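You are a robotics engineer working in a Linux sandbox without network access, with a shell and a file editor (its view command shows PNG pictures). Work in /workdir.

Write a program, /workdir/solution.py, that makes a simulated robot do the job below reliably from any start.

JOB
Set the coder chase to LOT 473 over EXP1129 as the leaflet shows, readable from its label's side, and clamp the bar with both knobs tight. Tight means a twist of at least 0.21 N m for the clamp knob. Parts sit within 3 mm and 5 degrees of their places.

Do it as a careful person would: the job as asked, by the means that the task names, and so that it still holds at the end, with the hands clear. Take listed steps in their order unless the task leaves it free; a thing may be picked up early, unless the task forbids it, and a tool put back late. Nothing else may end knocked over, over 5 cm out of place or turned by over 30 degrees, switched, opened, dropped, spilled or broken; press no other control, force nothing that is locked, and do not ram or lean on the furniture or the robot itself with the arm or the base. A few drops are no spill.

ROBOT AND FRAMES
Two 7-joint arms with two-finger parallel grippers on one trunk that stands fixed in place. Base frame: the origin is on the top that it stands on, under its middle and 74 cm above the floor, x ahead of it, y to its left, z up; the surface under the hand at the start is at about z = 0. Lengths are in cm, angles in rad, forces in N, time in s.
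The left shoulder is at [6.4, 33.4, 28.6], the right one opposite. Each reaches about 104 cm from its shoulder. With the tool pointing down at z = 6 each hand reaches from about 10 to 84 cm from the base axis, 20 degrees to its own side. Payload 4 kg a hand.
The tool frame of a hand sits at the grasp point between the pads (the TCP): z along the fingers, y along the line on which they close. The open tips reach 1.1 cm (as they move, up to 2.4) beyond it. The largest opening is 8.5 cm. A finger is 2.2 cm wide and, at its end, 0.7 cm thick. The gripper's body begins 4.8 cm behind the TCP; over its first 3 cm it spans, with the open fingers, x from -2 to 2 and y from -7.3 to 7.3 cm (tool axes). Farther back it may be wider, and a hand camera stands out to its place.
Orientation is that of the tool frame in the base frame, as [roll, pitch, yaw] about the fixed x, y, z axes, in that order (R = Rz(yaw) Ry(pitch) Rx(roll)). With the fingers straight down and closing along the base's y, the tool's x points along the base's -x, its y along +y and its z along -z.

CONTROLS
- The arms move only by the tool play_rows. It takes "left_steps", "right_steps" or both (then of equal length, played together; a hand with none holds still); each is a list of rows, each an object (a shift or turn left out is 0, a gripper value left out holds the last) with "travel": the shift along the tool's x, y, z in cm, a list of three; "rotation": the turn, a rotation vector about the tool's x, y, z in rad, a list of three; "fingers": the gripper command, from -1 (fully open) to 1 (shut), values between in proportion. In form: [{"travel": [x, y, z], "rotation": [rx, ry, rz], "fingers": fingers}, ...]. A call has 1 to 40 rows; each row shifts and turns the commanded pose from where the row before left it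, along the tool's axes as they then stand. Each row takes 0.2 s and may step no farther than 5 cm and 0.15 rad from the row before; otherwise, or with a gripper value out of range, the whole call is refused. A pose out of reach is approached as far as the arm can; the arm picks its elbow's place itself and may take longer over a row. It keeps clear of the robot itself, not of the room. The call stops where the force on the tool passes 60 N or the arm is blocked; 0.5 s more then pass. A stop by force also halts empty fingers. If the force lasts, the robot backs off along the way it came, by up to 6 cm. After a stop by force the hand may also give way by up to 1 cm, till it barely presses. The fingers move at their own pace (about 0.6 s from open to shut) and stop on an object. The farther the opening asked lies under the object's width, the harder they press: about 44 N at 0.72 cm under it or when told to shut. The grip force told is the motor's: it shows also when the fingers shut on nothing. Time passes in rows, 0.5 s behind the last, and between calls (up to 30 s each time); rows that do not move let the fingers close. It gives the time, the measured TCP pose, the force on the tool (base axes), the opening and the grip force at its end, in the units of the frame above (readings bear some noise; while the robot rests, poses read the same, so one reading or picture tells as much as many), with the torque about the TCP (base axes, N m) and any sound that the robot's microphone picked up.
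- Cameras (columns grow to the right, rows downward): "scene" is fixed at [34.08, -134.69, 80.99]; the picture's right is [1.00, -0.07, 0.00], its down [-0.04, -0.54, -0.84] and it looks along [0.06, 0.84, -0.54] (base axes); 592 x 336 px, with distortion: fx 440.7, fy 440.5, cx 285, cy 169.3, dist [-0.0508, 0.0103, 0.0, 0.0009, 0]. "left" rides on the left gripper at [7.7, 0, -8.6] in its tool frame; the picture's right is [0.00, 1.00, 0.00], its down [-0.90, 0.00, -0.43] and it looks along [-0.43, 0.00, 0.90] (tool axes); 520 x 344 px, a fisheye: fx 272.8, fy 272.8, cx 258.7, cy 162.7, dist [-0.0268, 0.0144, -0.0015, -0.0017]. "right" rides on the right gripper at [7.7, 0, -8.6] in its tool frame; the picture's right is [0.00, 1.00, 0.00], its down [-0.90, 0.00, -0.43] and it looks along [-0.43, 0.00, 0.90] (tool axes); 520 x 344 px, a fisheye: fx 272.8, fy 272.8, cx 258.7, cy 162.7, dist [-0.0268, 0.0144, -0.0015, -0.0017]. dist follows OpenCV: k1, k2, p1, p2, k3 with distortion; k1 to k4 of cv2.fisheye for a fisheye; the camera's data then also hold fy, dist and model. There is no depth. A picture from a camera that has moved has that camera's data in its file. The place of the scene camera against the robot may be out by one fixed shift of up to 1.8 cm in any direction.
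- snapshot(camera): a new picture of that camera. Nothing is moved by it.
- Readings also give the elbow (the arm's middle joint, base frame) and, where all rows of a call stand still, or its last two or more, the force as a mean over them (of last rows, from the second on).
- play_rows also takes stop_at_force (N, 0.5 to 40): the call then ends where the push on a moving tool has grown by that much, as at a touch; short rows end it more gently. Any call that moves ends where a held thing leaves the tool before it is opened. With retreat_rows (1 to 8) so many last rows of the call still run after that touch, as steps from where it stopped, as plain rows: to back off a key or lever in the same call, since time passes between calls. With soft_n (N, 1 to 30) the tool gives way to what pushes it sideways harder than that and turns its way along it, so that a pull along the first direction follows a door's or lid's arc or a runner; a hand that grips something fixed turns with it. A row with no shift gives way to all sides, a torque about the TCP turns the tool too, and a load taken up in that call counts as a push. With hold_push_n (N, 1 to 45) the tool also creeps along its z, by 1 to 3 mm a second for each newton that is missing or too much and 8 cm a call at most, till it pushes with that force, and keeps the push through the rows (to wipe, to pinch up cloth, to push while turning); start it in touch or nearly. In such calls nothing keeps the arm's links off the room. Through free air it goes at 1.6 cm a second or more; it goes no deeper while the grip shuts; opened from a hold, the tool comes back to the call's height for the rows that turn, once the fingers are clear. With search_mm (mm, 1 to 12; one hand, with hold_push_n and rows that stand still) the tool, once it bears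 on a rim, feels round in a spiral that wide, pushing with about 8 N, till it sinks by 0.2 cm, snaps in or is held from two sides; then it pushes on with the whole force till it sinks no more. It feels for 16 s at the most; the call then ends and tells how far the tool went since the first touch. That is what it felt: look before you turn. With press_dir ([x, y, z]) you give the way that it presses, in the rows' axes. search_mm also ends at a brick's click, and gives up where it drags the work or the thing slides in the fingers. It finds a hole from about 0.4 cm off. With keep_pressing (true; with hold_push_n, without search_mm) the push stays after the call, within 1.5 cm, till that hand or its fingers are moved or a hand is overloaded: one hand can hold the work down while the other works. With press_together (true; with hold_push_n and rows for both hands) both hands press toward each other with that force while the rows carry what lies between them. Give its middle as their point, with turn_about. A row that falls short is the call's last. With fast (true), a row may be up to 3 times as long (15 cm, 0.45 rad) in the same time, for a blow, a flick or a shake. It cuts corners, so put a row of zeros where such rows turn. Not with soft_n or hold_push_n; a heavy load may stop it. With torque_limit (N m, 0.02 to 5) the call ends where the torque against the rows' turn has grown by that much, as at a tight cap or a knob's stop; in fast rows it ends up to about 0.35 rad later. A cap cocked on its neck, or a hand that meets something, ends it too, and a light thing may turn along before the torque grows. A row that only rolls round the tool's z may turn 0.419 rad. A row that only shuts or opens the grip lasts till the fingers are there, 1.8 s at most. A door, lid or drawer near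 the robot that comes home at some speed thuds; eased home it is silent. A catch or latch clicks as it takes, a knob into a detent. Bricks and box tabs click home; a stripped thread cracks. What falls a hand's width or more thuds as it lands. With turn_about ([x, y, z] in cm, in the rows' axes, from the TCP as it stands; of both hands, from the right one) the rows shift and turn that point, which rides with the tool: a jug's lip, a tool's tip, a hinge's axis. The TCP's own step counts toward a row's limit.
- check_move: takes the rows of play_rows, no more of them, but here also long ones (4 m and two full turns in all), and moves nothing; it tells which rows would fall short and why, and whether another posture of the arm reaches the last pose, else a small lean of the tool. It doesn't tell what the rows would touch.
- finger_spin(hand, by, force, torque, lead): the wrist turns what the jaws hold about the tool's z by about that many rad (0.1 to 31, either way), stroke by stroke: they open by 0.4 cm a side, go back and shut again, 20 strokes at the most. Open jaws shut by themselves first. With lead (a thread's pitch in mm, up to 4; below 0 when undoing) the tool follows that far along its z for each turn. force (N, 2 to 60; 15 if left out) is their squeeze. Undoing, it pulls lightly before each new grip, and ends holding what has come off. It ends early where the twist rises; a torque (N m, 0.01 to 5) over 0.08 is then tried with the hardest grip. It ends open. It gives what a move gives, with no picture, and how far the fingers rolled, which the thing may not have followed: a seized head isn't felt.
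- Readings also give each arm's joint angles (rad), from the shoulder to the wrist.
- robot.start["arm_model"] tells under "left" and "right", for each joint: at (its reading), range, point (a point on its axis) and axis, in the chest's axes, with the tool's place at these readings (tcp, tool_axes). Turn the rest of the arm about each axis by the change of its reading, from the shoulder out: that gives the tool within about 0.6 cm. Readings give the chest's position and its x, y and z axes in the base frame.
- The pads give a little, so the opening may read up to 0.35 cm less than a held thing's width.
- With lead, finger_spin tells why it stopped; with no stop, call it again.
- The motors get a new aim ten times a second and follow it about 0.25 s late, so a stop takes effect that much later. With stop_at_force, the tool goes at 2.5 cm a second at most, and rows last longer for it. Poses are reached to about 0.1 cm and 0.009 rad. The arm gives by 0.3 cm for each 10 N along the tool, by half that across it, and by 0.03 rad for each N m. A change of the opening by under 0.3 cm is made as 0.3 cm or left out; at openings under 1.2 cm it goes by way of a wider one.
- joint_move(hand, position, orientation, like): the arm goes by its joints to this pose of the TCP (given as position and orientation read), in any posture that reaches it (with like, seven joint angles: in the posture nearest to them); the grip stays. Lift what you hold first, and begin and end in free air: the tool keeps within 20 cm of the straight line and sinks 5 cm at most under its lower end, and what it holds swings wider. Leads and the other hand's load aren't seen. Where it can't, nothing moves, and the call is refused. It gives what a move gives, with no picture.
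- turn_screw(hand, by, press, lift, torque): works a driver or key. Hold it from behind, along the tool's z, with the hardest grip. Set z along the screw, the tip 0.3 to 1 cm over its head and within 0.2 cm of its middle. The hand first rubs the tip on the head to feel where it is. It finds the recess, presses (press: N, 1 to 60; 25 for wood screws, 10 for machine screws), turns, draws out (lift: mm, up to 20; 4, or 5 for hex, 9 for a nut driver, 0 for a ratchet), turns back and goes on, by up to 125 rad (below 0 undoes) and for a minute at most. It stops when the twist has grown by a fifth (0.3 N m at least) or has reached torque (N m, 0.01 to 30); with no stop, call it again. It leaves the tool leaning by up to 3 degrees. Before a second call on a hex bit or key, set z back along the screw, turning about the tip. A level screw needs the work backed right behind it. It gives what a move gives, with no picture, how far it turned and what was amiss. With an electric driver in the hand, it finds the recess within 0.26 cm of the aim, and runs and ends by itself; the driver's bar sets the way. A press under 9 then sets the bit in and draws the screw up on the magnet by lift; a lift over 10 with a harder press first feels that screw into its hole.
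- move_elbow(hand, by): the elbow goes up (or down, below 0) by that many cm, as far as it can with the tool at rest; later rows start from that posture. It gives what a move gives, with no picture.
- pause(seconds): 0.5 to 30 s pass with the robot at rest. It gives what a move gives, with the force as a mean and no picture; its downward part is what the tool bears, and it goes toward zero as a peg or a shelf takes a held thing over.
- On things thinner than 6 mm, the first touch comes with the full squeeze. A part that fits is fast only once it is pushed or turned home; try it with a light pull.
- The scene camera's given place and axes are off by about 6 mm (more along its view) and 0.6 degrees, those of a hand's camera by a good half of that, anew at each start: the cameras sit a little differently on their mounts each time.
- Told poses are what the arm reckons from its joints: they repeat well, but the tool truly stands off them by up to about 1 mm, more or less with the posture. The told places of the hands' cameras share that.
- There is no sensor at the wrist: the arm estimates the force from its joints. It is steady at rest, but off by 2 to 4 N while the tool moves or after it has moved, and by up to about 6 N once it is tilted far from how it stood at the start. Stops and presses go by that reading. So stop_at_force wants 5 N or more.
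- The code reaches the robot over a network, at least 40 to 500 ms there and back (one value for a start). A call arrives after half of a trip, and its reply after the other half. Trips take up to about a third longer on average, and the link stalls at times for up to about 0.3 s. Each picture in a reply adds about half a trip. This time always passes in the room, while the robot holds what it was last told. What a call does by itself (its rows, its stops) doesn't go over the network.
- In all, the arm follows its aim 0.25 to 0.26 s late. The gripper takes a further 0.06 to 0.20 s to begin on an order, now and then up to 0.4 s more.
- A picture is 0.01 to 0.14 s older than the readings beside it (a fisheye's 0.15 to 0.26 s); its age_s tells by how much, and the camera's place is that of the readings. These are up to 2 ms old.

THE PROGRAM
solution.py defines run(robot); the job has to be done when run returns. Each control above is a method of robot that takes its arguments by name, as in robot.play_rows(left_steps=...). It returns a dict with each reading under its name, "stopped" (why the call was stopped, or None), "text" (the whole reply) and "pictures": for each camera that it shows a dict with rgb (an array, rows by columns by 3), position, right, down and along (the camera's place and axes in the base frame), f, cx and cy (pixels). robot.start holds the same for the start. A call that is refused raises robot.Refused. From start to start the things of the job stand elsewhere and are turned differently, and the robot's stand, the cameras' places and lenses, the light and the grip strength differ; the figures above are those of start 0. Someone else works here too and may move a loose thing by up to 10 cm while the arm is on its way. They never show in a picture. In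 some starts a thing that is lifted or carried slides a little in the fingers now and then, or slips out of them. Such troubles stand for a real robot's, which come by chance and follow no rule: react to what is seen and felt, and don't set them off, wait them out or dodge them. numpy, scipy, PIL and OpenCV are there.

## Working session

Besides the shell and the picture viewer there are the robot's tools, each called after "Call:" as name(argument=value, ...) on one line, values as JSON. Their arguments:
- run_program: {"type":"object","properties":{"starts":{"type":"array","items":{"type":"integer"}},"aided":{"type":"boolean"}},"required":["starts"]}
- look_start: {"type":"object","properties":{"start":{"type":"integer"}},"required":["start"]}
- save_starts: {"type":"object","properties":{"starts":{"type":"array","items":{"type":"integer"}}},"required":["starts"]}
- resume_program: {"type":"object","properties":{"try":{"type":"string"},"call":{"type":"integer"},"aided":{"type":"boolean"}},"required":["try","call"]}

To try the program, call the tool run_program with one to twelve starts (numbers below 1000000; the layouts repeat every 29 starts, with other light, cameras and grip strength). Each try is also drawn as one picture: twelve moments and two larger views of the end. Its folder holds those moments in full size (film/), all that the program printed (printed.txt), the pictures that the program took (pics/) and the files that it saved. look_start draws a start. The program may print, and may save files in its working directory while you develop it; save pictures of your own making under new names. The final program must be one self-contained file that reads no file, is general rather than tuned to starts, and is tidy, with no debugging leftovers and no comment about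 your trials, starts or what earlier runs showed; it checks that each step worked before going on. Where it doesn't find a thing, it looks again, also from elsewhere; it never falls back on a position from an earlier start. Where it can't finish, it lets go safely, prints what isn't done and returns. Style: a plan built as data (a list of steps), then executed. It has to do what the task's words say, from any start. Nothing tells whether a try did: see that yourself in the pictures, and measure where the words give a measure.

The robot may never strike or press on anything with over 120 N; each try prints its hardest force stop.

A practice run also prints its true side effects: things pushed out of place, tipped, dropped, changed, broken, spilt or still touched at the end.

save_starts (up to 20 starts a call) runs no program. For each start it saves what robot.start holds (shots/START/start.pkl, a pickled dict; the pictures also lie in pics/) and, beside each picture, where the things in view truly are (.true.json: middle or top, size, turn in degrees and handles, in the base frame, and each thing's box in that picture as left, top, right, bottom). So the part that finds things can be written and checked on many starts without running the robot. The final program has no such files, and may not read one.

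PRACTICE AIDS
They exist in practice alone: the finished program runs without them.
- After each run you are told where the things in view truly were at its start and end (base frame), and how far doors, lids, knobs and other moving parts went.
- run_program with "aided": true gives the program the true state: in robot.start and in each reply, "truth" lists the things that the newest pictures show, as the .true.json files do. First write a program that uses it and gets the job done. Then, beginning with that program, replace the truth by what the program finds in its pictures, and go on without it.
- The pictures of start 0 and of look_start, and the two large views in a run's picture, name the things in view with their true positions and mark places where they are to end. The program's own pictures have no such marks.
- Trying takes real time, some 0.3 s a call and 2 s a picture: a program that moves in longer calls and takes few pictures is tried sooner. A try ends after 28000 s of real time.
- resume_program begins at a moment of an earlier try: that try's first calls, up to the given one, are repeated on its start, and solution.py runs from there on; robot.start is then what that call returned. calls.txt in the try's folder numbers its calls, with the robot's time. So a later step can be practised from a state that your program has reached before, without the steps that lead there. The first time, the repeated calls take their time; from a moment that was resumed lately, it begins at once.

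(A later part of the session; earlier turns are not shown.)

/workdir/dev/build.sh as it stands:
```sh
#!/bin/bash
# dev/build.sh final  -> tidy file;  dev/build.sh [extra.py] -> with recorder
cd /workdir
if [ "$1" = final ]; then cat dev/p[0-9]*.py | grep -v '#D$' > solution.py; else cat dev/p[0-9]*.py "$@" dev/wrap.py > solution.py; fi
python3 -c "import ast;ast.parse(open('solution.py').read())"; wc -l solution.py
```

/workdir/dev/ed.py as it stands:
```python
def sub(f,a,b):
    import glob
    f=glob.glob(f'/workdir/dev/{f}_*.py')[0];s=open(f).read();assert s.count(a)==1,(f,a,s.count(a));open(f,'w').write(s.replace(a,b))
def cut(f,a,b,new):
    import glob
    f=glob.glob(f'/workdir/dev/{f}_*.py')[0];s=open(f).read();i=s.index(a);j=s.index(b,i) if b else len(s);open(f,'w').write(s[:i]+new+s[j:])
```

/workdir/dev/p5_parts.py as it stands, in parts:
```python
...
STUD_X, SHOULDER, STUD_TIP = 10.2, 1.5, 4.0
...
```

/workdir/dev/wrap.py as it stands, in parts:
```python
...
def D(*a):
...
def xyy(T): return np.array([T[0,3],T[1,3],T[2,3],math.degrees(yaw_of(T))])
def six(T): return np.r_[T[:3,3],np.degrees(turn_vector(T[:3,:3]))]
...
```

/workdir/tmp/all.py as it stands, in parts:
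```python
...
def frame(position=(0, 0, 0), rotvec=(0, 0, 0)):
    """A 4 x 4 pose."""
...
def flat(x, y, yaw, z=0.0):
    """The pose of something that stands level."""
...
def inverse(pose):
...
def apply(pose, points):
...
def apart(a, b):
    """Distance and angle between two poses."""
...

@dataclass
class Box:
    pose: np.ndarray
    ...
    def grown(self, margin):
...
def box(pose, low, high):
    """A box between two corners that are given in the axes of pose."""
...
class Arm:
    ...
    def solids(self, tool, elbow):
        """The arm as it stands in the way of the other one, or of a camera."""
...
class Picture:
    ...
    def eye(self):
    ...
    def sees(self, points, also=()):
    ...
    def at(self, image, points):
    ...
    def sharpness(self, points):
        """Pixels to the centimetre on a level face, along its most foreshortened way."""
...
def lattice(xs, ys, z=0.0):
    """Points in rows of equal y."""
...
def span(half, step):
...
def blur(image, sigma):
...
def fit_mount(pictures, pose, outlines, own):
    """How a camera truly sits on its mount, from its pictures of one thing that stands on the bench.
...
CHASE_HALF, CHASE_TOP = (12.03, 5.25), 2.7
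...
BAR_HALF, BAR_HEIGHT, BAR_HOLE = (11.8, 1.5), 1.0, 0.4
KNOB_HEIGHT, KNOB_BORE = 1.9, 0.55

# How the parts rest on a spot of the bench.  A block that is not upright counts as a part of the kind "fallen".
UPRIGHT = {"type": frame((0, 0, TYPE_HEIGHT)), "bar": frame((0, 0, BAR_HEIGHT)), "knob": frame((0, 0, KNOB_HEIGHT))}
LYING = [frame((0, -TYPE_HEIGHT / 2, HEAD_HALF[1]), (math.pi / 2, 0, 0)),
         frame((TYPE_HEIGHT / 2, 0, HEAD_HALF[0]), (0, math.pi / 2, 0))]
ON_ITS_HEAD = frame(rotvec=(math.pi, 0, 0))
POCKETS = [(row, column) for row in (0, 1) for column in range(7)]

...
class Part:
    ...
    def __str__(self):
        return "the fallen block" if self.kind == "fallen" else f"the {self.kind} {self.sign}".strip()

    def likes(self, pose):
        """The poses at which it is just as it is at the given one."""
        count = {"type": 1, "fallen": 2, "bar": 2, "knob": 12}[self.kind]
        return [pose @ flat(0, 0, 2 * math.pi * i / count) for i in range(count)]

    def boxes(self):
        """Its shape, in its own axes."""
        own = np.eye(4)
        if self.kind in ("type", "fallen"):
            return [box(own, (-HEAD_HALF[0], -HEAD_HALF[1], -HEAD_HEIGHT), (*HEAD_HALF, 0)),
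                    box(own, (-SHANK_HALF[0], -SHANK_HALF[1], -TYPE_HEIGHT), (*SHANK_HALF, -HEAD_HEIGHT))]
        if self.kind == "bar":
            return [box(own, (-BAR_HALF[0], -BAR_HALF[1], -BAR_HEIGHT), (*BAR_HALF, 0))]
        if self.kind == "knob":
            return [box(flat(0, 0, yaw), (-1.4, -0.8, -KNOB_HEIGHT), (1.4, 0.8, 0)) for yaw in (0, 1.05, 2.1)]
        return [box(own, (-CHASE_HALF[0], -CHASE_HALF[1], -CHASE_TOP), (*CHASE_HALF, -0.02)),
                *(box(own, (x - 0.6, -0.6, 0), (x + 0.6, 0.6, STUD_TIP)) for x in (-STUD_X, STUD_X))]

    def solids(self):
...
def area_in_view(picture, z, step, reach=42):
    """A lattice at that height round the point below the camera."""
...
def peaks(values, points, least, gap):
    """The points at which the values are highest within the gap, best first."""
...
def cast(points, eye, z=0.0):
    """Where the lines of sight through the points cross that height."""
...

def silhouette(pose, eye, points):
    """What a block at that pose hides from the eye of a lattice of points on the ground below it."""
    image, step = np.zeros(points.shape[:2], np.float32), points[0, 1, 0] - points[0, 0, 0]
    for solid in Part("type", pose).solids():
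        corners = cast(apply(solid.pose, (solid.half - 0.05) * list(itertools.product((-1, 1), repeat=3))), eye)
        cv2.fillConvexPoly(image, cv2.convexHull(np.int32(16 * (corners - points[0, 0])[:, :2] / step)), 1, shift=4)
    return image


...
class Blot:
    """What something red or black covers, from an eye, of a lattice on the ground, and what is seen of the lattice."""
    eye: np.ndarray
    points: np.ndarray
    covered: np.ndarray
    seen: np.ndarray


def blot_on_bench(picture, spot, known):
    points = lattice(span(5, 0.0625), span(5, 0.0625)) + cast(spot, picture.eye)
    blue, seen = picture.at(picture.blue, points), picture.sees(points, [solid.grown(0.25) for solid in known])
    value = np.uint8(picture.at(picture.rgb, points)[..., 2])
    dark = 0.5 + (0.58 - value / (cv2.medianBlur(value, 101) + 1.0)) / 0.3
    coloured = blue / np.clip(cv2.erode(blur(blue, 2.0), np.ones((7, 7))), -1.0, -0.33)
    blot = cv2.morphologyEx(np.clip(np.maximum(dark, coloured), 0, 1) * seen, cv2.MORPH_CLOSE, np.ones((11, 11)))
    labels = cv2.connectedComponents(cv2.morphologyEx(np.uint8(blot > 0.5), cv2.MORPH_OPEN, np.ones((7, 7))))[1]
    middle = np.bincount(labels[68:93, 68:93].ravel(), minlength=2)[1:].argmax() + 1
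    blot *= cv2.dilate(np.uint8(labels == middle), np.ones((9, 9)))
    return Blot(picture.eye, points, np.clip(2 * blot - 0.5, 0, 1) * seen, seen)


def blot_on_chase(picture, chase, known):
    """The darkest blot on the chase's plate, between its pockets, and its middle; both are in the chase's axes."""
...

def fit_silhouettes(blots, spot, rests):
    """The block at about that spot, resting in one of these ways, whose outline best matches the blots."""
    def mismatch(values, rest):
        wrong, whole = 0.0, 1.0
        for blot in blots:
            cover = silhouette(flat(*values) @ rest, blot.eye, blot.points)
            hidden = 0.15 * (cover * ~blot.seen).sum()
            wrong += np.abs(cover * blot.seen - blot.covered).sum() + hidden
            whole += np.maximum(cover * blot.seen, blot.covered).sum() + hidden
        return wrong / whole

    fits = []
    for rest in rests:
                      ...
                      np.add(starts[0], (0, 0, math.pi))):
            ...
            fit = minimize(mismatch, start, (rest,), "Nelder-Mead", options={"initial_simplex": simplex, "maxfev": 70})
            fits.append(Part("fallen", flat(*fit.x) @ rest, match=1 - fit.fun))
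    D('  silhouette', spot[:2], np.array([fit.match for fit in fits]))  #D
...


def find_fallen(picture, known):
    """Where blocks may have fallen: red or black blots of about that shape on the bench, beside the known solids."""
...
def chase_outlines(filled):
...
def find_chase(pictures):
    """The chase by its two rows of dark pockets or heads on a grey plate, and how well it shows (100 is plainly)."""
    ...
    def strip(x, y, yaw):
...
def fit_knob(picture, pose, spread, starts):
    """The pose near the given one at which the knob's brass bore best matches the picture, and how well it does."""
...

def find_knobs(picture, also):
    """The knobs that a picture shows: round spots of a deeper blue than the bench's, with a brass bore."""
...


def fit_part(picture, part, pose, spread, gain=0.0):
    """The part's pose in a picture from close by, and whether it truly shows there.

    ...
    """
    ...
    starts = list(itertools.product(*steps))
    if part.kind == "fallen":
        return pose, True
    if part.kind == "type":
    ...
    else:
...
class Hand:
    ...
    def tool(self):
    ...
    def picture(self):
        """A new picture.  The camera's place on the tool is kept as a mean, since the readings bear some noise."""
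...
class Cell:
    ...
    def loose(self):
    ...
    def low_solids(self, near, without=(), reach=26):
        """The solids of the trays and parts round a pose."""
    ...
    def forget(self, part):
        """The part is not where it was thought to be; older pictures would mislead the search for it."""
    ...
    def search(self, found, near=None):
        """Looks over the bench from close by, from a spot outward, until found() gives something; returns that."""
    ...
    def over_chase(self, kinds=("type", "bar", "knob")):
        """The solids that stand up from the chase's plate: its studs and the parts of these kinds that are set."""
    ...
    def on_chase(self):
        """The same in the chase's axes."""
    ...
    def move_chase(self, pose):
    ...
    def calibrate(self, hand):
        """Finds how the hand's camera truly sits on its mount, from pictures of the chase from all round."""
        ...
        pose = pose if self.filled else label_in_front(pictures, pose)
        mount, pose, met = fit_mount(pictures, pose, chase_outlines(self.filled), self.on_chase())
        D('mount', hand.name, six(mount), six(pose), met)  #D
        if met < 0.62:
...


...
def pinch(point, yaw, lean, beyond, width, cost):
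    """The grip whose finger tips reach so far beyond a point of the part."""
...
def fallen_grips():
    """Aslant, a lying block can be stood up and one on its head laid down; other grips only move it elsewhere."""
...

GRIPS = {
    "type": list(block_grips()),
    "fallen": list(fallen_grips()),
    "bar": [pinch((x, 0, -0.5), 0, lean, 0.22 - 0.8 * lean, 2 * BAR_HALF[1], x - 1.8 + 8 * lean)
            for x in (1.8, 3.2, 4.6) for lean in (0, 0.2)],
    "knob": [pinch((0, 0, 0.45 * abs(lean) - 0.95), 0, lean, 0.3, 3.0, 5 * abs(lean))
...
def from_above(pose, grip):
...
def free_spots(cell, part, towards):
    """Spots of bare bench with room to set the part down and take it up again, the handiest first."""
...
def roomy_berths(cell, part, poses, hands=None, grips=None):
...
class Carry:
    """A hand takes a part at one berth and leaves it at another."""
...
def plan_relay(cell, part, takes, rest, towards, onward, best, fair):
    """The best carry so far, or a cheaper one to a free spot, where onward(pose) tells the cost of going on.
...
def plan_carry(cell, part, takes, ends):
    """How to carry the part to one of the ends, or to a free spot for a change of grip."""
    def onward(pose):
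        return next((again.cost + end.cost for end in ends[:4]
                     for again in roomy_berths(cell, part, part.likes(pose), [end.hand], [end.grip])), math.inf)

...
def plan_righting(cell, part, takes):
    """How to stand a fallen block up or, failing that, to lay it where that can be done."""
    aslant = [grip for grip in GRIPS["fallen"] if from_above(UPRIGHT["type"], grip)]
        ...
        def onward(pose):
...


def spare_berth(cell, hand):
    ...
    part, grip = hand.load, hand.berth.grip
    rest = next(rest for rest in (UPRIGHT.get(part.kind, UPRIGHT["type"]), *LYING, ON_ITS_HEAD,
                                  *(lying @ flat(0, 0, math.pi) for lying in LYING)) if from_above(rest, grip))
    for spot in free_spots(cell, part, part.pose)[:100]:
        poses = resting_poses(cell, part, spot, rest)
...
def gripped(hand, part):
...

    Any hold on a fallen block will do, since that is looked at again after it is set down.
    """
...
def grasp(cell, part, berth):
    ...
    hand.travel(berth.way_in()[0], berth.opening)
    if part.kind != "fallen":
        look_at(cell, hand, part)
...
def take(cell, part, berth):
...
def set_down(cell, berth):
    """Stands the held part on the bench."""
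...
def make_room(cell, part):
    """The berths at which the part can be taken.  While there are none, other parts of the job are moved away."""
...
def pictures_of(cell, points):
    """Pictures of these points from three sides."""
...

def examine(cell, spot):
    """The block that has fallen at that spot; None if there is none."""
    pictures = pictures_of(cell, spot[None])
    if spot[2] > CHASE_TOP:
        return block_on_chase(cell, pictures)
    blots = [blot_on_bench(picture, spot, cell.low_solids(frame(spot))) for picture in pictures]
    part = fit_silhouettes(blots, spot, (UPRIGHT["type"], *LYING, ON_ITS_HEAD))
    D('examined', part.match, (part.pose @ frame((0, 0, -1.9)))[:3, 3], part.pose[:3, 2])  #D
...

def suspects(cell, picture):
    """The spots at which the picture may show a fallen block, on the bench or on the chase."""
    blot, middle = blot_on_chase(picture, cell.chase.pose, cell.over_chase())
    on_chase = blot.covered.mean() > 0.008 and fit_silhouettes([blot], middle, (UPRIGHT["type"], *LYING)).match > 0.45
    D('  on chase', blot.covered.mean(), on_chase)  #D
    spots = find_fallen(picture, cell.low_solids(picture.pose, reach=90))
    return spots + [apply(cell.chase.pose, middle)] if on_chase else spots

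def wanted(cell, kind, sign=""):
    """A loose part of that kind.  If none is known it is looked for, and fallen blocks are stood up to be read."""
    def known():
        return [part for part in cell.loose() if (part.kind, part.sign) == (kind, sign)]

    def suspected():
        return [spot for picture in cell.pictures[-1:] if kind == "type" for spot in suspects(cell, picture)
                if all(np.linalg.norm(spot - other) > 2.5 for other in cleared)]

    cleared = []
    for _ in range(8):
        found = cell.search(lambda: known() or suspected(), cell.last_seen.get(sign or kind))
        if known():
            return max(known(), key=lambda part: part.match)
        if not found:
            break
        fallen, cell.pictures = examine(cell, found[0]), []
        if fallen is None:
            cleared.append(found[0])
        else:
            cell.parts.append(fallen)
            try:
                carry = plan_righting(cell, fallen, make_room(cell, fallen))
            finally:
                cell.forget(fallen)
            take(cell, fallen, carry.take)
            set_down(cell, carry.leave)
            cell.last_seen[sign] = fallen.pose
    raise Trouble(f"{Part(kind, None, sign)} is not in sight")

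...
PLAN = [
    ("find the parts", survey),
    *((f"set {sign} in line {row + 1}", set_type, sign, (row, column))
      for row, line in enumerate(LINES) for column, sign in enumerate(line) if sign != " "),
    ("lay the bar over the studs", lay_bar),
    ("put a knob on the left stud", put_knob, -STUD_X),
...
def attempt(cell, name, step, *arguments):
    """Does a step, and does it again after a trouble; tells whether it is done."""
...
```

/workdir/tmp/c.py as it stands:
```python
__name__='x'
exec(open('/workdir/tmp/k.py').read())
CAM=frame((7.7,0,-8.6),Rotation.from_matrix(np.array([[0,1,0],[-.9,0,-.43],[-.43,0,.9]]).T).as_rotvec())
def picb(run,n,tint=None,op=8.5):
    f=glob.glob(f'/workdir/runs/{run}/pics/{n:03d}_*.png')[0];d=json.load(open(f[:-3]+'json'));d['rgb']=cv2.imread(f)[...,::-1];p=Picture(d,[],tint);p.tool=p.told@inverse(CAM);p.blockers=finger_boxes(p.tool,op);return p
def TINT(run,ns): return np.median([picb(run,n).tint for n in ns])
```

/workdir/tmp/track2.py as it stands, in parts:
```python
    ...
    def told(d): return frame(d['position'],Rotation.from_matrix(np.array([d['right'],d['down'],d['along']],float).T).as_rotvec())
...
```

```bash
cd /workdir; mkdir -p dev/bak_a; cp dev/p[0-9]*.py dev/bak_a/; cat > tmp/e.py <<'EOF'
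exec(open('/workdir/dev/ed.py').read())
sub('p5','KNOB_HEIGHT, KNOB_BORE = 1.9, 0.55','KNOB_HEIGHT, KNOB_BORE, STAR_HEIGHT, HUB_RADIUS = 1.9, 0.55, 1.2, 0.85')
sub('p5','''A block that is not upright counts as a part of the kind "fallen".
''','''A block that is not upright counts as a part of the kind "fallen",
# and a knob as one of the kind "tipped": that stands on its edge, leans on its hub or lies on its head.
''')
sub('p5','''ON_ITS_HEAD = frame(rotvec=(math.pi, 0, 0))
''','''ON_ITS_EDGE, LEANING = frame((0.6, 0, 1.41), (0, math.pi / 2, 0)), frame((0.47, 0, 1.85), (0, 0.9, 0))
ON_ITS_HEAD = frame(rotvec=(math.pi, 0, 0))
RESTS = {"fallen": [UPRIGHT["type"], *LYING, ON_ITS_HEAD],
         "tipped": [UPRIGHT["knob"], ON_ITS_EDGE, LEANING, ON_ITS_HEAD]}
''')
sub('p5','''        return "the fallen block" if self.kind == "fallen" else f"the {self.kind} {self.sign}".strip()
''','''        return "the " + {"fallen": "fallen block", "tipped": "tipped knob"}.get(self.kind, self.sign or self.kind)
''')
sub('p5','''"the " + {"fallen": "fallen block", "tipped": "tipped knob"}.get(self.kind, self.sign or self.kind)''',
 '''f"the {self.kind} {self.sign or {'fallen': 'block', 'tipped': 'knob'}.get(self.kind, '')}".strip()''')
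cut('p5','''        return f"the {self.kind} {self.sign or {''','''
    def likes''','''        noun = {"fallen": "block", "tipped": "knob"}.get(self.kind, self.sign)
        return f"the {self.kind} {noun}".strip()
''')
sub('p5','"bar": 2, "knob": 12}','"bar": 2, "knob": 12, "tipped": 4}')
sub('p5','''        if self.kind == "knob":
            return [box(flat''','''        if self.kind in ("knob", "tipped"):
            return [box(flat''')
cut('p5','def silhouette(','@dataclass\nclass Blot','''def ring(radius, heights):
    return np.array([(radius * math.cos(a), radius * math.sin(a), z) for a in span(3, 0.4) for z in heights])


STAR = np.array([(-1.12 * math.cos(a) + x, 1.12 * math.sin(a) + y, z)
                 for a in span(0.8 * math.pi, 0.4 * math.pi) for x, y, z in ring(0.47, (0, -STAR_HEIGHT))])
BORE, HUB = ring(KNOB_BORE, (0,)), ring(HUB_RADIUS, (-STAR_HEIGHT, -KNOB_HEIGHT))


def silhouette(part, eye, points):
    """What a block, or the blue of a knob, hides from the eye of a lattice of points on the ground below it."""
    image, step = np.zeros(points.shape[:2], np.float32), points[0, 1, 0] - points[0, 0, 0]
    if part.kind == "tipped":
        bodies = [(STAR, 1), (BORE if apply(inverse(part.pose), eye)[2] > 0 else HUB, 0)]
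    else:
        bodies = [(apply(b.pose, (b.half - 0.05) * list(itertools.product((-1, 1), repeat=3))), 1)
                  for b in part.boxes()]
    for body, value in bodies:
        corners = (cast(apply(part.pose, body), eye) - points[0, 0])[:, :2] / step
        cv2.fillConvexPoly(image, cv2.convexHull(np.int32(16 * corners)), value, shift=4)
    return image


''')
sub('p5','"""What something red or black covers, from an eye,','"""What something covers, from an eye,')
sub('p5','''def blot_on_bench(picture, spot, known):
''','''def blue_blot(picture, spot, known):
    """What is of a deeper blue than the bench at that spot, beside the known solids."""
    points = lattice(span(3.5, 0.0625), span(3.5, 0.0625)) + cast(spot, picture.eye)
    seen = picture.sees(points, [solid.grown(0.25) for solid in known])
    return Blot(picture.eye, points, np.clip(picture.at(picture.blue, points) / 0.2 - 0.8, 0, 1) * seen, seen)


def blot_on_bench(picture, spot, known):
    """The red or black blot at that spot, beside the known solids."""
''')
sub('p5','''def fit_silhouettes(blots, spot, rests):
    """The block at about''','''def fit_silhouettes(blots, spot, rests, kind="fallen"):
    """The part at about''')
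sub('p5','silhouette(flat(*values) @ rest, blot.eye','silhouette(Part(kind, flat(*values) @ rest), blot.eye')
sub('p5','fits.append(Part("fallen", flat','fits.append(Part(kind, flat')
cut('p5','def find_knobs(','def fit_part(','''def blue_spots(picture, also, least):
    """Where a picture shows spots of a deeper blue than the bench's, at least so solid (up to 1)."""
    points = area_in_view(picture, KNOB_HEIGHT - 0.4, 0.2, min(42, 1.4 * picture.eye[2]))
    deep = picture.at(picture.blue, points) > 0.25
    return [spot for spot in peaks(blur(deep, 4.0) * (picture.sharpness(points) > 3.5), points, least, 2.0)
            if picture.sees(spot + lattice((-1, 1), (-1, 1)), also).all()]


def find_knobs(picture, also):
    """The upright knobs that a picture shows: blue spots with a brass bore."""
    starts, knobs = lattice(span(1, 0.2), span(1, 0.2)).reshape(-1, 3), []
    for spot in blue_spots(picture, also, 0.45):
        pose, match = fit_knob(picture, frame((*spot[:2], KNOB_HEIGHT)), (0.3, 0.3, 0, 0, 0, 0), starts)
        knobs.append(Part("knob", pose, "", match, picture.sharpness(spot)))
    return [knob for knob in knobs if knob.match > 0.6]


def find_tipped(picture, known):
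    """Where knobs may have tipped over: blue spots of about that shape, beside the known solids."""
    return [spot for spot in blue_spots(picture, known, 0.3)
            if fit_silhouettes([blue_blot(picture, spot, known)], spot, RESTS["tipped"], "tipped").match > 0.7]


''')
sub('p5','''    if part.kind == "fallen":
        return pose, True''','''    if part.kind in RESTS:
        return pose, True''')
sub('p7','''        mount, pose, met = fit_mount(pictures, pose, chase_outlines(self.filled), self.on_chase())
''','''        starts = [pose @ frame((x, y, 0)) for x, y in ((0, 0), (0.6, 0), (-0.6, 0), (0, 0.6), (0, -0.6))]
        fits = [fit_mount(pictures, start, chase_outlines(self.filled), self.on_chase()) for start in starts]
        mount, pose, met = max(fits, key=lambda fit: fit[2])
''')
sub('p8','''GRIPS = {
''','''def tipped_grips():
    """Aslant, a knob on its side can be stood up and one on its head be set on its edge."""
    for side in (1, -1):
        for lean, cost in ((0.45, 0), (0.68, 0.2), (0.79, 0.2), (0.9, 0.4), (1.57, 1)):
            yield pinch((0, 0, -STAR_HEIGHT / 2), 0, side * lean, 0.3, 3.0, cost)
        yield pinch((0.5 * side, 0, -0.85), 0, side * 2.36, 0, 3.0, 1)


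GRIPS = {
''')
sub('p8','''    "fallen": list(fallen_grips()),
''','''    "fallen": list(fallen_grips()),
    "tipped": list(tipped_grips()),
''')
cut('p8','    """How to stand a fallen block up','        def onward(pose):\n            return min(','''    """How to stand a fallen part up or, failing that, to lay it where that can be done."""
    kind, sides = ("type", LYING) if part.kind == "fallen" else ("knob", [ON_ITS_EDGE])
    aslant = [grip for grip in GRIPS[part.kind] if from_above(UPRIGHT[kind], grip)]
    best = Carry()
    for rest, grips in ((UPRIGHT[kind], GRIPS[kind][:1]), *((side, aslant) for side in sides)):
''')
cut('p8','    rest = next(rest for rest in (UPRIGHT.get','    for spot in free_spots(cell, part, part.pose)[:100]','''    rests = RESTS.get(part.kind) or [UPRIGHT[part.kind]]
    rest = next(rest for rest in rests + [rest @ flat(0, 0, math.pi) for rest in rests] if from_above(rest, grip))
''')
sub('p9','Any hold on a fallen block will do','Any hold on a part that is not upright will do')
sub('p9','''    if part.kind == "fallen":
        return hand''','''    if part.kind in RESTS:
        return hand''')
sub('p9','if part.kind != "fallen":','if part.kind not in RESTS:')
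cut('p9','def examine(cell, spot):','    if spot[2] > CHASE_TOP','''def tipped_knob(cell, pictures, spot):
    """The knob at that spot if it is not upright, else None."""
    mistaken = [part for part in cell.loose() if part.kind == "knob" and apart(part.pose, frame(spot))[0] < 2.5]
    blots = [blue_blot(picture, spot, cell.low_solids(frame(spot), mistaken)) for picture in pictures]
    knob = fit_silhouettes(blots, spot, RESTS["tipped"], "tipped")
    D('knob examined', knob.match, knob.pose[:3, 3], knob.pose[:3, 2], [fit_silhouettes(blots, spot, [r], "tipped").match.round(2) for r in RESTS["tipped"]])  #D
    if knob.match < 0.72 or knob.pose[2, 2] > 0.9:
        return None
    for part in mistaken:
        cell.forget(part)
    return knob


def examine(cell, kind, spot):
    """The part of that kind that has fallen at that spot; None if there is none."""
    pictures = pictures_of(cell, spot[None])
    if kind == "knob":
        return tipped_knob(cell, pictures, spot)
''')
sub('p9','fit_silhouettes(blots, spot, (UPRIGHT["type"], *LYING, ON_ITS_HEAD))','fit_silhouettes(blots, spot, RESTS["fallen"])')
cut('p9','def suspects(','    blot, middle = blot_on_chase(picture, cell.chase.pose, cell.over_chase())\n    on_chase','''def suspects(cell, kind, picture):
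    """The spots at which the picture may show a tipped knob, or a fallen block on the bench or on the chase."""
    known = cell.low_solids(picture.pose, reach=90)
    if kind != "type":
        return find_tipped(picture, known) if kind == "knob" else []
''')
sub('p9','spots = find_fallen(picture, cell.low_solids(picture.pose, reach=90))','spots = find_fallen(picture, known)')
cut('p9','def wanted(','            cell.parts.append(fallen)','''def wanted(cell, kind, sign=""):
    """A loose part of that kind.  If none is known it is looked for, and what has fallen is stood up.

    Once a knob was lost, any knob is examined first, since one that leans looks upright from its head's side.
    """
    def known():
        return [part for part in cell.loose() if (part.kind, part.sign) == (kind, sign)]

    def unexamined(spots):
        return [spot for spot in spots if all(np.linalg.norm(spot - other) > 2.5 for other in cleared)]

    def suspected():
        return unexamined(spot for picture in cell.pictures[-1:] for spot in suspects(cell, kind, picture))

    cleared = []
    for _ in range(8):
        found = cell.search(lambda: known() or suspected(), cell.last_seen.get(sign or kind))
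        if known():
            part = max(known(), key=lambda part: part.match)
            found = unexamined([part.pose[:3, 3]]) if kind == "knob" and kind in cell.last_seen else []
            if not found:
                return part
        if not found:
            break
        fallen, cell.pictures = examine(cell, kind, found[0]), []
        if fallen is None:
            cleared.append(found[0])
        else:
''')
sub('p9','cell.last_seen[sign] = fallen.pose','cell.last_seen[sign or kind] = fallen.pose')
EOF
python3 tmp/e.py; cat > tmp/c4.py <<'EOF'
exec(open('/workdir/tmp/c.py').read())
run='054_start158';T={'left':TINT(run,(9,13,17)),'right':TINT(run,(18,22,26))}
def P(n,op=5):
    nm=glob.glob(f'/workdir/runs/{run}/pics/{n:03d}_*.png')[0].split('_')[-1][:-4];p=picb(run,n,T[nm],op)
    if nm=='right': p.pose=p.told@frame((-0.16,0.45,-0.05),np.radians([-.35,-.14,.05]))
    return p
tiles=[]
for ns,c in (((579,),(10,-24.7,1.5)),((566,579),(10,-24.7,1.5)),((91,99,103),(10,-24.7,1.5)),((604,614,620),(9.4,-19.8,1.5)),((620,),(9.4,-19.8,1.5)),((632,635,),(9.4,-19.8,1.5)),((664,668,672),(9.4,-19.8,1.5)),((672,677,679),(9.4,-19.8,1.5)),((672,),(9.4,-19.8,1.5))):
    ps=[P(n) for n in ns];c=np.array(c);bl=[blue_blot(p,c,[]) for p in ps];t=time.time()
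    fs=[fit_silhouettes(bl,c,[r],'tipped') for r in RESTS['tipped']];f=max(fs,key=lambda f:f.match)
    print(ns,[round(x.match,2) for x in fs],f.pose[:3,3],f.pose[:3,2],round(time.time()-t,1),[[s[:2].round(1).tolist() for s in find_tipped(p,[])] for p in ps])
    row=[cv2.resize(np.dstack([b.covered,silhouette(f,b.eye,b.points),b.seen*.3])*255,(130,130)) for b in bl]
    tiles.append(np.vstack(row+[row[0]*0]*(3-len(row))))
cv2.imwrite('tmp/a.png',np.hstack(tiles))
run='054_start158';t=T['right'];own=Part('chase',np.eye(4)).boxes()[1:]
for n,ns in ((89,(91,95,99,101)),(103,(106,109,113,117))):
    pose,sc=find_chase([picb(run,n,t)]);ps=[picb(run,k,t) for k in ns];t0=time.time()
    print([ (round(f[2],2),xyy(f[1]).round(2).tolist()) for f in (fit_mount(ps,pose@frame((x,y,0)),chase_outlines({}),own) for x, y in ((0, 0), (0.6, 0), (-0.6, 0), (0, 0.6), (0, -0.6)))],time.time()-t0)
EOF
python3 tmp/c4.py
```

```text
  silhouette [10.0, -24.7] [0.928, 0.931, 0.93]
  silhouette [10.0, -24.7] [0.454, 0.441, 0.445]
  silhouette [10.0, -24.7] [0.762, 0.74, 0.706]
  silhouette [10.0, -24.7] [0.696, 0.693, 0.699]
  silhouette [10.33, -24.22] [0.928, 0.932, 0.931, 0.422, 0.386, 0.387, 0.744, 0.764, 0.747, 0.694, 0.674, 0.693]
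(579,) [np.float64(0.93), np.float64(0.45), np.float64(0.76), np.float64(0.7)] [ 10.39 -24.43   1.9 ] [0. 0. 1.] 0.1 [[[10.3, -24.2]]]
  silhouette [10.0, -24.7] [0.756, 0.757, 0.758]
  silhouette [10.0, -24.7] [0.405, 0.386, 0.392]
  silhouette [10.0, -24.7] [0.638, 0.628, 0.632]
  silhouette [10.0, -24.7] [0.601, 0.6, 0.599]
  silhouette [50.51, -1.98] [0.357, 0.362, 0.357, 0.4, 0.407, 0.4, 0.409, 0.487, 0.522, 0.386, 0.387, 0.383]
  silhouette [10.33, -24.22] [0.928, 0.932, 0.931, 0.422, 0.386, 0.387, 0.744, 0.764, 0.747, 0.694, 0.674, 0.693]
(566, 579) [np.float64(0.76), np.float64(0.41), np.float64(0.64), np.float64(0.6)] [ 10.39 -24.43   1.9 ] [0. 0. 1.] 0.2 [[], [[10.3, -24.2]]]
  silhouette [10.0, -24.7] [0.86, 0.859, 0.861]
  silhouette [10.0, -24.7] [0.624, 0.619, 0.482]
  silhouette [10.0, -24.7] [0.742, 0.735, 0.734]
  silhouette [10.0, -24.7] [0.635, 0.637, 0.635]
  silhouette [10.696, -24.552] [0.816, 0.812, 0.82, 0.585, 0.581, 0.445, 0.694, 0.692, 0.709, 0.631, 0.679, 0.641]
  silhouette [50.496, -2.352] [0.239, 0.233, 0.239, 0.326, 0.326, 0.325, 0.346, 0.355, 0.195, 0.307, 0.305, 0.307]
  silhouette [51.096, -6.552] [0.178, 0.179, 0.177, 0.293, 0.283, 0.294, 0.302, 0.293, 0.303, 0.255, 0.255, 0.256]
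  silhouette [10.665, -24.874] [0.906, 0.907, 0.905, 0.671, 0.684, 0.519, 0.77, 0.751, 0.752, 0.684, 0.681, 0.684]
  silhouette [10.55, -24.734] [0.88, 0.879, 0.878, 0.615, 0.619, 0.449, 0.751, 0.752, 0.756, 0.687, 0.688, 0.69]
  silhouette [48.95, -2.334] [0.187, 0.184, 0.185, 0.28, 0.278, 0.282, 0.313, 0.301, 0.301, 0.256, 0.26, 0.254]
(91, 99, 103) [np.float64(0.86), np.float64(0.62), np.float64(0.74), np.float64(0.64)] [ 10.02 -24.67   1.9 ] [0. 0. 1.] 0.3 [[[10.7, -24.6]], [[10.7, -24.9]], [[10.6, -24.7]]]
  silhouette [9.4, -19.8] [0.636, 0.638, 0.636]
  silhouette [9.4, -19.8] [0.571, 0.521, 0.521]
  silhouette [9.4, -19.8] [0.715, 0.719, 0.706]
  silhouette [9.4, -19.8] [0.411, 0.411, 0.432]
  silhouette [25.84, -17.385] [0.305, 0.308, 0.303, 0.314, 0.276, 0.278, 0.332, 0.324, 0.321, 0.222, 0.222, 0.225]
  silhouette [28.84, -16.985] [0.295, 0.294, 0.292, 0.309, 0.306, 0.292, 0.307, 0.305, 0.324, 0.199, 0.199, 0.195]
  silhouette [10.84, -20.585] [0.753, 0.752, 0.74, 0.596, 0.593, 0.591, 0.892, 0.761, 0.725, 0.618, 0.615, 0.551]
  silhouette [10.868, -20.36] [0.742, 0.743, 0.744, 0.574, 0.56, 0.56, 0.878, 0.71, 0.709, 0.599, 0.601, 0.603]
  silhouette [22.868, -16.96] [0.616, 0.617, 0.613, 0.556, 0.517, 0.517, 0.608, 0.511, 0.508, 0.522, 0.528, 0.515]
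  silhouette [23.66, -20.59] [0.362, 0.365, 0.365, 0.381, 0.34, 0.339, 0.365, 0.358, 0.343, 0.306, 0.31, 0.31]
  silhouette [10.26, -21.39] [0.753, 0.752, 0.754, 0.699, 0.587, 0.588, 0.863, 0.844, 0.664, 0.551, 0.552, 0.553]
(604, 614, 620) [np.float64(0.64), np.float64(0.57), np.float64(0.72), np.float64(0.43)] [ 10.56 -19.89   1.85] [-0.25  0.74  0.62] 0.4 [[[10.8, -20.6]], [[10.9, -20.4]], [[10.3, -21.4]]]
  silhouette [9.4, -19.8] [0.75, 0.752, 0.754]
  silhouette [9.4, -19.8] [0.588, 0.698, 0.542]
  silhouette [9.4, -19.8] [0.863, 0.866, 0.757]
  silhouette [9.4, -19.8] [0.551, 0.555, 0.495]
  silhouette [23.66, -20.59] [0.362, 0.365, 0.365, 0.381, 0.34, 0.339, 0.365, 0.358, 0.343, 0.306, 0.31, 0.31]
  silhouette [10.26, -21.39] [0.753, 0.752, 0.754, 0.699, 0.587, 0.588, 0.863, 0.844, 0.664, 0.551, 0.552, 0.553]
(620,) [np.float64(0.75), np.float64(0.7), np.float64(0.87), np.float64(0.55)] [ 10.15 -20.26   1.85] [-0.31  0.72  0.62] 0.1 [[[10.3, -21.4]]]
  silhouette [9.4, -19.8] [0.686, 0.684, 0.686]
  silhouette [9.4, -19.8] [0.541, 0.569, 0.568]
  silhouette [9.4, -19.8] [0.645, 0.819, 0.816]
  silhouette [9.4, -19.8] [0.543, 0.544, 0.549]
  silhouette [24.18, -16.34] [0.703, 0.702, 0.702, 0.516, 0.352, 0.364, 0.511, 0.668, 0.659, 0.563, 0.553, 0.559]
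  silhouette [10.58, -20.14] [0.748, 0.75, 0.752, 0.564, 0.539, 0.556, 0.87, 0.704, 0.703, 0.615, 0.624, 0.619]
  silhouette [10.8, -20.2] [0.69, 0.692, 0.643, 0.613, 0.585, 0.581, 0.878, 0.656, 0.656, 0.533, 0.521, 0.536]
(632, 635) [np.float64(0.69), np.float64(0.57), np.float64(0.82), np.float64(0.55)] [ 10.67 -19.52   1.85] [-0.13  0.77  0.62] 0.2 [[[24.2, -16.3], [10.6, -20.1]], [[10.8, -20.2]]]
  silhouette [9.4, -19.8] [0.365, 0.364, 0.349]
  silhouette [9.4, -19.8] [0.662, 0.674, 0.669]
  silhouette [9.4, -19.8] [0.497, 0.498, 0.475]
  silhouette [9.4, -19.8] [0.267, 0.265, 0.258]
  silhouette [22.03, -18.15] [0.652, 0.653, 0.651, 0.409, 0.359, 0.359, 0.474, 0.642, 0.639, 0.57, 0.567, 0.571]
  silhouette [8.83, -19.75] [0.424, 0.423, 0.395, 0.866, 0.878, 0.881, 0.598, 0.538, 0.54, 0.289, 0.312, 0.306]
  silhouette [9.6, -18.94] [0.397, 0.395, 0.437, 0.922, 0.924, 0.922, 0.566, 0.59, 0.59, 0.323, 0.32, 0.316]
  silhouette [9.61, -19.45] [0.434, 0.434, 0.406, 0.908, 0.907, 0.908, 0.584, 0.576, 0.577, 0.327, 0.329, 0.322]
(664, 668, 672) [np.float64(0.36), np.float64(0.67), np.float64(0.5), np.float64(0.27)] [  9.81 -19.76   1.41] [ 0.49 -0.87  0.  ] 0.3 [[[8.8, -19.8]], [[9.6, -18.9]], [[9.6, -19.4]]]
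  silhouette [9.4, -19.8] [0.483, 0.484, 0.481]
  silhouette [9.4, -19.8] [0.685, 0.685, 0.686]
  silhouette [9.4, -19.8] [0.577, 0.531, 0.531]
  silhouette [9.4, -19.8] [0.351, 0.349, 0.343]
  silhouette [9.61, -19.45] [0.434, 0.434, 0.406, 0.908, 0.907, 0.908, 0.584, 0.576, 0.577, 0.327, 0.329, 0.322]
  silhouette [9.26, -19.28] [0.445, 0.444, 0.446, 0.9, 0.919, 0.919, 0.563, 0.591, 0.584, 0.318, 0.348, 0.352]
  silhouette [9.85, -20.02] [0.589, 0.596, 0.598, 0.86, 0.75, 0.752, 0.732, 0.686, 0.687, 0.44, 0.44, 0.425]
(672, 677, 679) [np.float64(0.48), np.float64(0.69), np.float64(0.58), np.float64(0.35)] [  9.78 -20.04   1.41] [ 0.49 -0.87  0.  ] 0.3 [[[9.6, -19.4]], [[9.3, -19.3]], [[9.9, -20.0]]]
  silhouette [9.4, -19.8] [0.435, 0.436, 0.422]
  silhouette [9.4, -19.8] [0.907, 0.908, 0.907]
  silhouette [9.4, -19.8] [0.586, 0.575, 0.576]
  silhouette [9.4, -19.8] [0.329, 0.331, 0.328]
  silhouette [9.61, -19.45] [0.434, 0.434, 0.406, 0.908, 0.907, 0.908, 0.584, 0.576, 0.577, 0.327, 0.329, 0.322]
(672,) [np.float64(0.44), np.float64(0.91), np.float64(0.59), np.float64(0.33)] [  9.93 -19.97   1.41] [ 0.47 -0.88  0.  ] 0.1 [[[9.6, -19.4]]]
[(np.float64(0.46), [27.99, -24.32, -45.89]), (np.float64(0.91), [28.34, -24.58, -45.66]), (np.float64(0.72), [27.23, -23.5, -44.56]), (np.float64(0.08), [28.36, -23.83, -46.22]), (np.float64(0.46), [27.99, -24.32, -45.89])] 5.529637813568115
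[(np.float64(0.35), [28.47, -24.92, -45.4]), (np.float64(0.09), [29.04, -25.56, -44.75]), (np.float64(0.44), [28.29, -24.68, -46.02]), (np.float64(0.89), [28.36, -24.61, -45.61]), (np.float64(0.1), [27.93, -25.48, -45.87])] 6.413935899734497
[ WARN:0@7.101] global loadsave.cpp:1063 imwrite_ Unsupported depth image for selected encoder is fallbacked to CV_8U.
```

View /workdir/tmp/a.png

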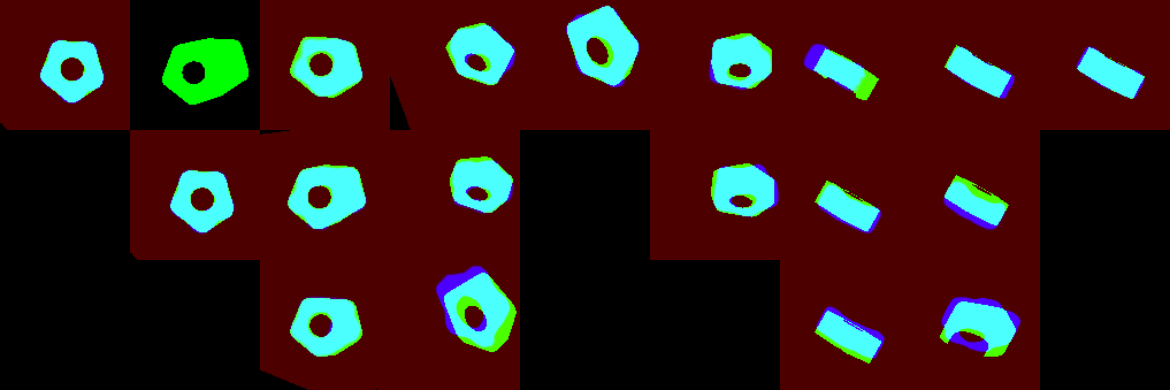

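```bash
cd /workdir; ls -d runs/*_start129 runs/*_start100 runs/*_start71 runs/*_start42 runs/*_start13 2>/dev/null; ls runs/*_start129/ | tr '\n' ' '; cat > tmp/e.py <<'EOF'
exec(open('/workdir/dev/ed.py').read())
sub('p9','if knob.match < 0.72 or','if knob.match < 0.65 or')
EOF
python3 tmp/e.py; grep -n "silhouette'" dev/p5_parts.py; cat > tmp/c5.py <<'EOF'
exec(open('/workdir/tmp/c.py').read())
run='054_start158';print(TINT(run,(9,13,17)),TINT(run,(18,22,26)))
for r in glob.glob('runs/*_start129/rec.pkl'):
    st=pickle.load(open(r,'rb'))['start'];print(r,st['left_position'],st['right_position'],st['chest position'],st['arm_model']['left']['point'][0])
    print(picb(run,0).tool[:3,3], glob.glob(f'/workdir/runs/{run}/pics/000_*.png')[0])
EOF
python3 tmp/c5.py
```

```text
runs/019_start13
runs/020_start42
runs/030_start71
runs/036_start129
calls.txt film film.png log.txt pics printed.txt rec.pkl solution.py state1.pkl state10.pkl state11.pkl state12.pkl state13.pkl state14.pkl state15.pkl state16.pkl state17.pkl state18.pkl state19.pkl state2.pkl state3.pkl state4.pkl state5.pkl state6.pkl state7.pkl state8.pkl state9.pkl 307:    D('  silhouette', spot[:2], np.array([fit.match for fit in fits]))  #D
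0.3620491 0.3100896
runs/036_start129/rec.pkl [54.33, -1.01, 30.79] [39.17, -48.92, 34.37] [-0.01, 0.0, 28.56] [6.0, 33.0, -12.83]
[  37.58 -152.91  116.52] /workdir/runs/054_start158/pics/000_scene.png
```

```bash
cd /workdir; sed -i "/D('  silhouette'/d" dev/p5_parts.py; cp dev/x.py dev/x_bar.py; cat > dev/x.py <<'EOF'
RESUME=('036_start129',16);ONLY=[16]
def lay(cell,part,rest):
    cell.forget(part)
    part=Part('tipped',part.pose);cell.parts.append(part)
    def onward(pose): return min((b.cost for b in roomy_berths(cell,part,part.likes(pose),None,[g for g in GRIPS['tipped'] if from_above(ON_ITS_HEAD if rest is ON_ITS_EDGE else ON_ITS_EDGE,g)])),default=math.inf)
    carry=plan_relay(cell,part,make_room(cell,part),rest,part.pose,onward,Carry(),9)
    cell.forget(part)
    take(cell,part,carry.take);set_down(cell,carry.leave)
    D('LAID',part.pose[:3,3],part.pose[:3,2]);cell.last_seen['knob']=part.pose
    return part
def test(cell):
    L,R=cell.hands;L.tint,R.tint=0.362,0.31
    R.mount=frame((-0.16,0.45,-0.05),np.radians([-.35,-.14,.05]));R.calibrated=True;L.calibrated=False;L.mount=np.eye(4)
    cell.busy=R
    for h in cell.hands: h.load=None;h.failures=[];h.berth=None;h.pictures_taken=0
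    D('chase was',xyy(cell.chase.pose),[(str(p),xyy(p.pose).round(1).tolist(),p.placed) for p in cell.parts if p.kind=='knob'])
    cell.move_chase(flat(28.35,-24.6,math.radians(-45.75),2.7))
    cell.parts=[p for p in cell.parts if p not in cell.loose()]
    cell.last_seen={'knob':flat(12,-21,0,10)}
    R.picture()
    cell.calibrate(L);D('left mount',six(L.mount),xyy(cell.chase.pose))
    k=wanted(cell,'knob');D('RESULT 1',xyy(k.pose),cell.readings['time'])
    k=lay(cell,k,ON_ITS_EDGE)
    k=examine(cell,'knob',k.pose[:3,3]*(1,1,0)+(0,0,1.5))
    if k is not None: k=lay(cell,k,ON_ITS_HEAD)
    D('RESULT 2',attempt(cell,'knob',put_knob,STUD_X),cell.readings['time'])
def test1(cell,x):
    try: test(cell)
    except Trouble as t: D('TEST TROUBLE',t)
PLAN[16]=(PLAN[16][0],test1,0)
EOF
dev/build.sh dev/x.py
```

```text
2532 solution.py
```

Call:
resume_program(try="054_start158", call=558)

```text
start 158: the program ran to its end; ended at 2047 s after 231 calls; force stops 0; side effects: none; picture: runs/055_start158/film.png
truly, at the start (base frame, cm): coder chase middle [28.3, -24.6, 3.4], turned -46.0 degrees; letter l type block middle [22.4, -43.1, 1.9], turned -119.0 degrees; letter o type block middle [25.4, -7.7, 1.9], turned 87.0 degrees; letter t type block middle [25.9, -54.2, 1.9], turned 91.0 degrees; four type block middle [13.2, 3.0, 1.9], turned 15.0 degrees; seven type block middle [54.3, -36.0, 1.9], turned 65.0 degrees; three type block middle [4.9, -22.1, 1.9], turned -151.0 degrees; letter e type block middle [34.6, -41.5, 1.9], turned -13.0 degrees; letter x type block middle [-0.9, -25.0, 1.9], turned -106.0 degrees; letter p type block middle [54.4, -28.2, 1.9], turned -21.0 degrees; one type block middle [20.2, -4.5, 1.9],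 turned 34.0 degrees; one type block middle [27.3, -38.0, 1.9], turned 41.0 degrees; two type block middle [17.4, -33.9, 1.9], turned 174.0 degrees; nine type block middle [47.2, -21.3, 1.9], turned 24.0 degrees; clamp bar middle [37.1, -20.1, 0.5], turned -42.0 degrees; clamp knob middle [10.0, -24.7, 1.0], turned 93.0 degrees
truly, at the end (base frame, cm): coder chase middle [28.3, -24.6, 3.4], turned -46.0 degrees; letter l type block middle [25.4, -17.9, 2.3], turned -46.0 degrees; letter o type block middle [27.0, -19.6, 2.3], turned -46.0 degrees; letter t type block middle [28.5, -21.2, 2.3], turned -46.0 degrees; four type block middle [31.8, -24.4, 2.3], turned -46.0 degrees; seven type block middle [33.3, -26.1, 2.3], turned -46.0 degrees; three type block middle [34.9, -27.7, 2.3], turned -46.0 degrees; letter e type block middle [21.7, -21.6, 2.3], turned -46.0 degrees; letter x type block middle [23.3, -23.2, 2.3], turned -45.0 degrees; letter p type block middle [24.9, -24.8, 2.3], turned -46.0 degrees; one type block middle [28.0, -28.0, 2.3], turned -46.0 degrees; one type block middle [26.4, -26.4, 2.3], turned -46.0 degrees; two type block middle [29.5, -29.7, 2.3], turned -46.0 degrees; nine type block middle [31.1, -31.3, 2.3], turned -46.0 degrees; clamp bar middle [28.3, -24.6, 4.7], turned -46.0 degrees; clamp knob middle [35.4, -32.0, 6.9], turned -90.0 degrees
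knob: no free way for the left hand
knob: no free way for the left hand
knob: no free way for the left hand
knob: no free way for the left hand
The chase is set and clamped.
```

```bash
cd /workdir; uptime; grep -v "^# .* joint_move\|^# .* snap" runs/055_start158/log.txt | cut -c1-220 | tail -70
```

```text
 04:29:20 up 22:24,  0 users,  load average: 0.08, 0.36, 0.37
feel [-0.004, -0.026, 0.03, -0.023, 0.115, 0.047] [1.3, -0.3, 1.2]
gripped 3.16 36.0
load [0.0, 0.0, -0.0, 0.0, 0.0, -0.0]
# 40 play_rows {'stop_at_force': 6} stopped in row 10 (left hand): the force on the tool changed by as much as was asked 1379.7
feel [0.3, 0.04, -0.389, -0.034, 0.115, 0.071] [3.6, -1.5, 0.3]
new knob  [4.893, -20.277, 1.9, 0.0] 0.988 8.113
knob examined 0.82 [4.952, -20.222, 1.9] [0.0, 0.0, 1.0] [np.float64(0.82), np.float64(0.45), np.float64(0.68), np.float64(0.6)]
RESULT 1 [4.904, -20.222, 1.9, 0.0] 1410.4
forget the knob [4.904, -20.222, 1.9, 0.0]
forget the tipped knob [4.904, -20.222, 1.9, 0.0]
take left the tipped knob [0.0, 0.0, 0.0, 0.0, 0.0, 0.0] [4.904, -20.222, 1.9, 180.0] 0.0 5.0 [-1.479, 0.0, 0.865, 166.139, 0.0, 69.265]
feel [0.027, -0.008, -0.022, -0.059, 0.459, -0.143] [6.5, -0.2, 1.1]
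gripped 3.08 36.0
load [0.0, 0.0, 0.0, -0.0, -0.0, 0.0]
# 68 play_rows {'stop_at_force': 6} stopped in row 10 (left hand): the force on the tool changed by as much as was asked 1453.1
feel [-0.3, 0.1, -0.352, -0.076, 0.045, -0.285] [3.3, -0.1, -2.2]
LAID [-0.4, -20.0, 1.41] [1.0, 0.0, 0.0]
knob examined 0.825 [-0.529, -20.27, 1.41] [1.0, -0.007, 0.0] [np.float64(0.45), np.float64(0.83), np.float64(0.6), np.float64(0.3)]
forget the tipped knob [-0.529, -20.27, 1.41, -0.407]
forget the tipped knob [-0.529, -20.27, 1.41, -0.407]
take right the tipped knob [0.0, 0.0, 0.0, 0.0, -0.0, 0.0] [-0.529, -20.27, 1.41, 150.715] 0.0 5.0 [1.178, -0.0, -2.541, 68.566, -0.0, -166.429]
feel [-0.001, 0.052, 0.012, -0.031, 0.012, 0.06] [3.2, 0.7, -1.1]
gripped 3.08 35.9
load [0.0, 0.0, 0.0, 0.0, 0.0, -0.0]
# 100 play_rows {'stop_at_force': 6} stopped in row 10 (right hand): the force on the tool changed by as much as was asked 1534.9
feel [0.181, -0.08, -0.327, -0.286, -0.378, 0.081] [3.0, 0.3, -0.3]
LAID [-10.0, -11.0, 0.0] [0.0, 0.0, -1.0]
knob examined 0.758 [-10.167, -10.85, 0.0] [-0.0, -0.0, -1.0] [np.float64(0.5), np.float64(0.28), np.float64(0.44), np.float64(0.76)]
forget the tipped knob [-10.167, -10.85, 0.0, -20.593]
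take left the tipped knob [-0.0, 0.0, 0.0, 0.0, -0.0, -0.0] [-10.167, -10.85, 0.0, 159.407] 0.758 5.0 [-1.178, -0.0, -2.541, 68.566, 0.0, 166.429]
feel [0.036, 0.029, -0.077, 0.183, 0.377, -0.14] [3.6, 0.2, 1.2]
gripped 2.95 35.5
TROUBLE no free way for the left hand
load [0.0, 0.0, 0.0, -0.0, -0.0, -0.0]
# 133 play_rows {'stop_at_force': 6} stopped in row 10 (left hand): the force on the tool changed by as much as was asked 1633.9
feel [0.414, -0.07, -0.395, -0.041, -0.413, 0.065] [2.0, -1.1, 0.4]
new knob  [-6.07, -13.892, 1.9, 0.0] 0.601 8.549
knob examined 0.835 [-7.732, -13.647, 1.41] [-1.0, -0.003, 0.0] [np.float64(0.44), np.float64(0.84), np.float64(0.59), np.float64(0.25)]
forget the knob [-6.07, -13.892, 1.9, 0.0]
forget the tipped knob [-7.732, -13.647, 1.41, -179.837]
TROUBLE no free way for the left hand
knob examined 0.804 [-7.682, -13.615, 1.41] [-1.0, -0.003, 0.0] [np.float64(0.43), np.float64(0.8), np.float64(0.57), np.float64(0.3)]
forget the tipped knob [-7.682, -13.615, 1.41, -179.829]
posture right [0.979, 0.01, 0.0, 2.079, -0.071, 1.066, 0.688] [1.396, -0.005, 0.426, 2.093, -0.07, 1.065, 0.695]
take left the tipped knob [-0.0, 0.0, 0.0, 0.0, 0.0, -0.0] [-7.682, -13.615, 1.41, -179.829] 0.804 5.0 [-1.309, 0.0, 1.019, 169.696, 0.0, 60.028]
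feel [0.02, 0.028, 0.069, -0.174, -0.012, 0.165] [2.3, -0.2, 2.8]
gripped 3.08 35.9
TROUBLE no free way for the left hand
TROUBLE no free way for the left hand
load [0.0, 0.0, 0.0, 0.0, -0.0, -0.0]
# 190 play_rows {'stop_at_force': 6} stopped in row 10 (left hand): the force on the tool changed by as much as was asked 1860.0
feel [0.245, 0.035, -0.279, -0.378, 0.057, 0.071] [1.9, 1.0, 0.0]
new knob  [-16.122, -13.901, 1.9, 0.0] 0.97 8.478
posture right [1.961, -0.012, -0.0, 2.359, -0.0, 0.795, 2.36] [1.52, -0.002, -0.428, 2.347, -0.003, 0.794, 2.372]
knob examined 0.902 [-16.115, -13.906, 1.9] [0.0, 0.0, 1.0] [np.float64(0.9), np.float64(0.5), np.float64(0.74), np.float64(0.55)]
take right the knob [-0.015, 0.006, 0.0, 0.0, 0.0, 0.0] [-16.128, -13.916, 1.9, -60.0] 0.979 5.0 [0.0, 0.0, 1.132, 180.0, 0.0, 0.0]
feel [-0.153, -0.028, 0.022, -0.321, -0.171, -0.298] [-0.3, 1.5, -0.5]
gripped 3.0 35.7
  fit knob  0.963
held [0.161, -0.052, 0.004, 0.383, -0.275, -1.313] False
  fit knob  0.959
load [0.0, -0.0, 0.023, 0.0, -0.0, -0.0]
  signs 8
chase fit [-0.033, 0.099, 0.0, 0.0, -0.0, 0.218]
# 227 play_rows {'stop_at_force': 8.0} stopped in row 3 (right hand): the force on the tool changed by as much as was asked 2042.4
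feel [-0.006, 0.002, -0.28, -0.104, 0.105, 0.172] [-0.8, 2.1, 0.7]
  fit knob  0.983
seated [0.016, -0.04, 0.031, 0.005, -0.001, 0.035] True
RESULT 2 True 2046.0
real 1388 cpu 608
```

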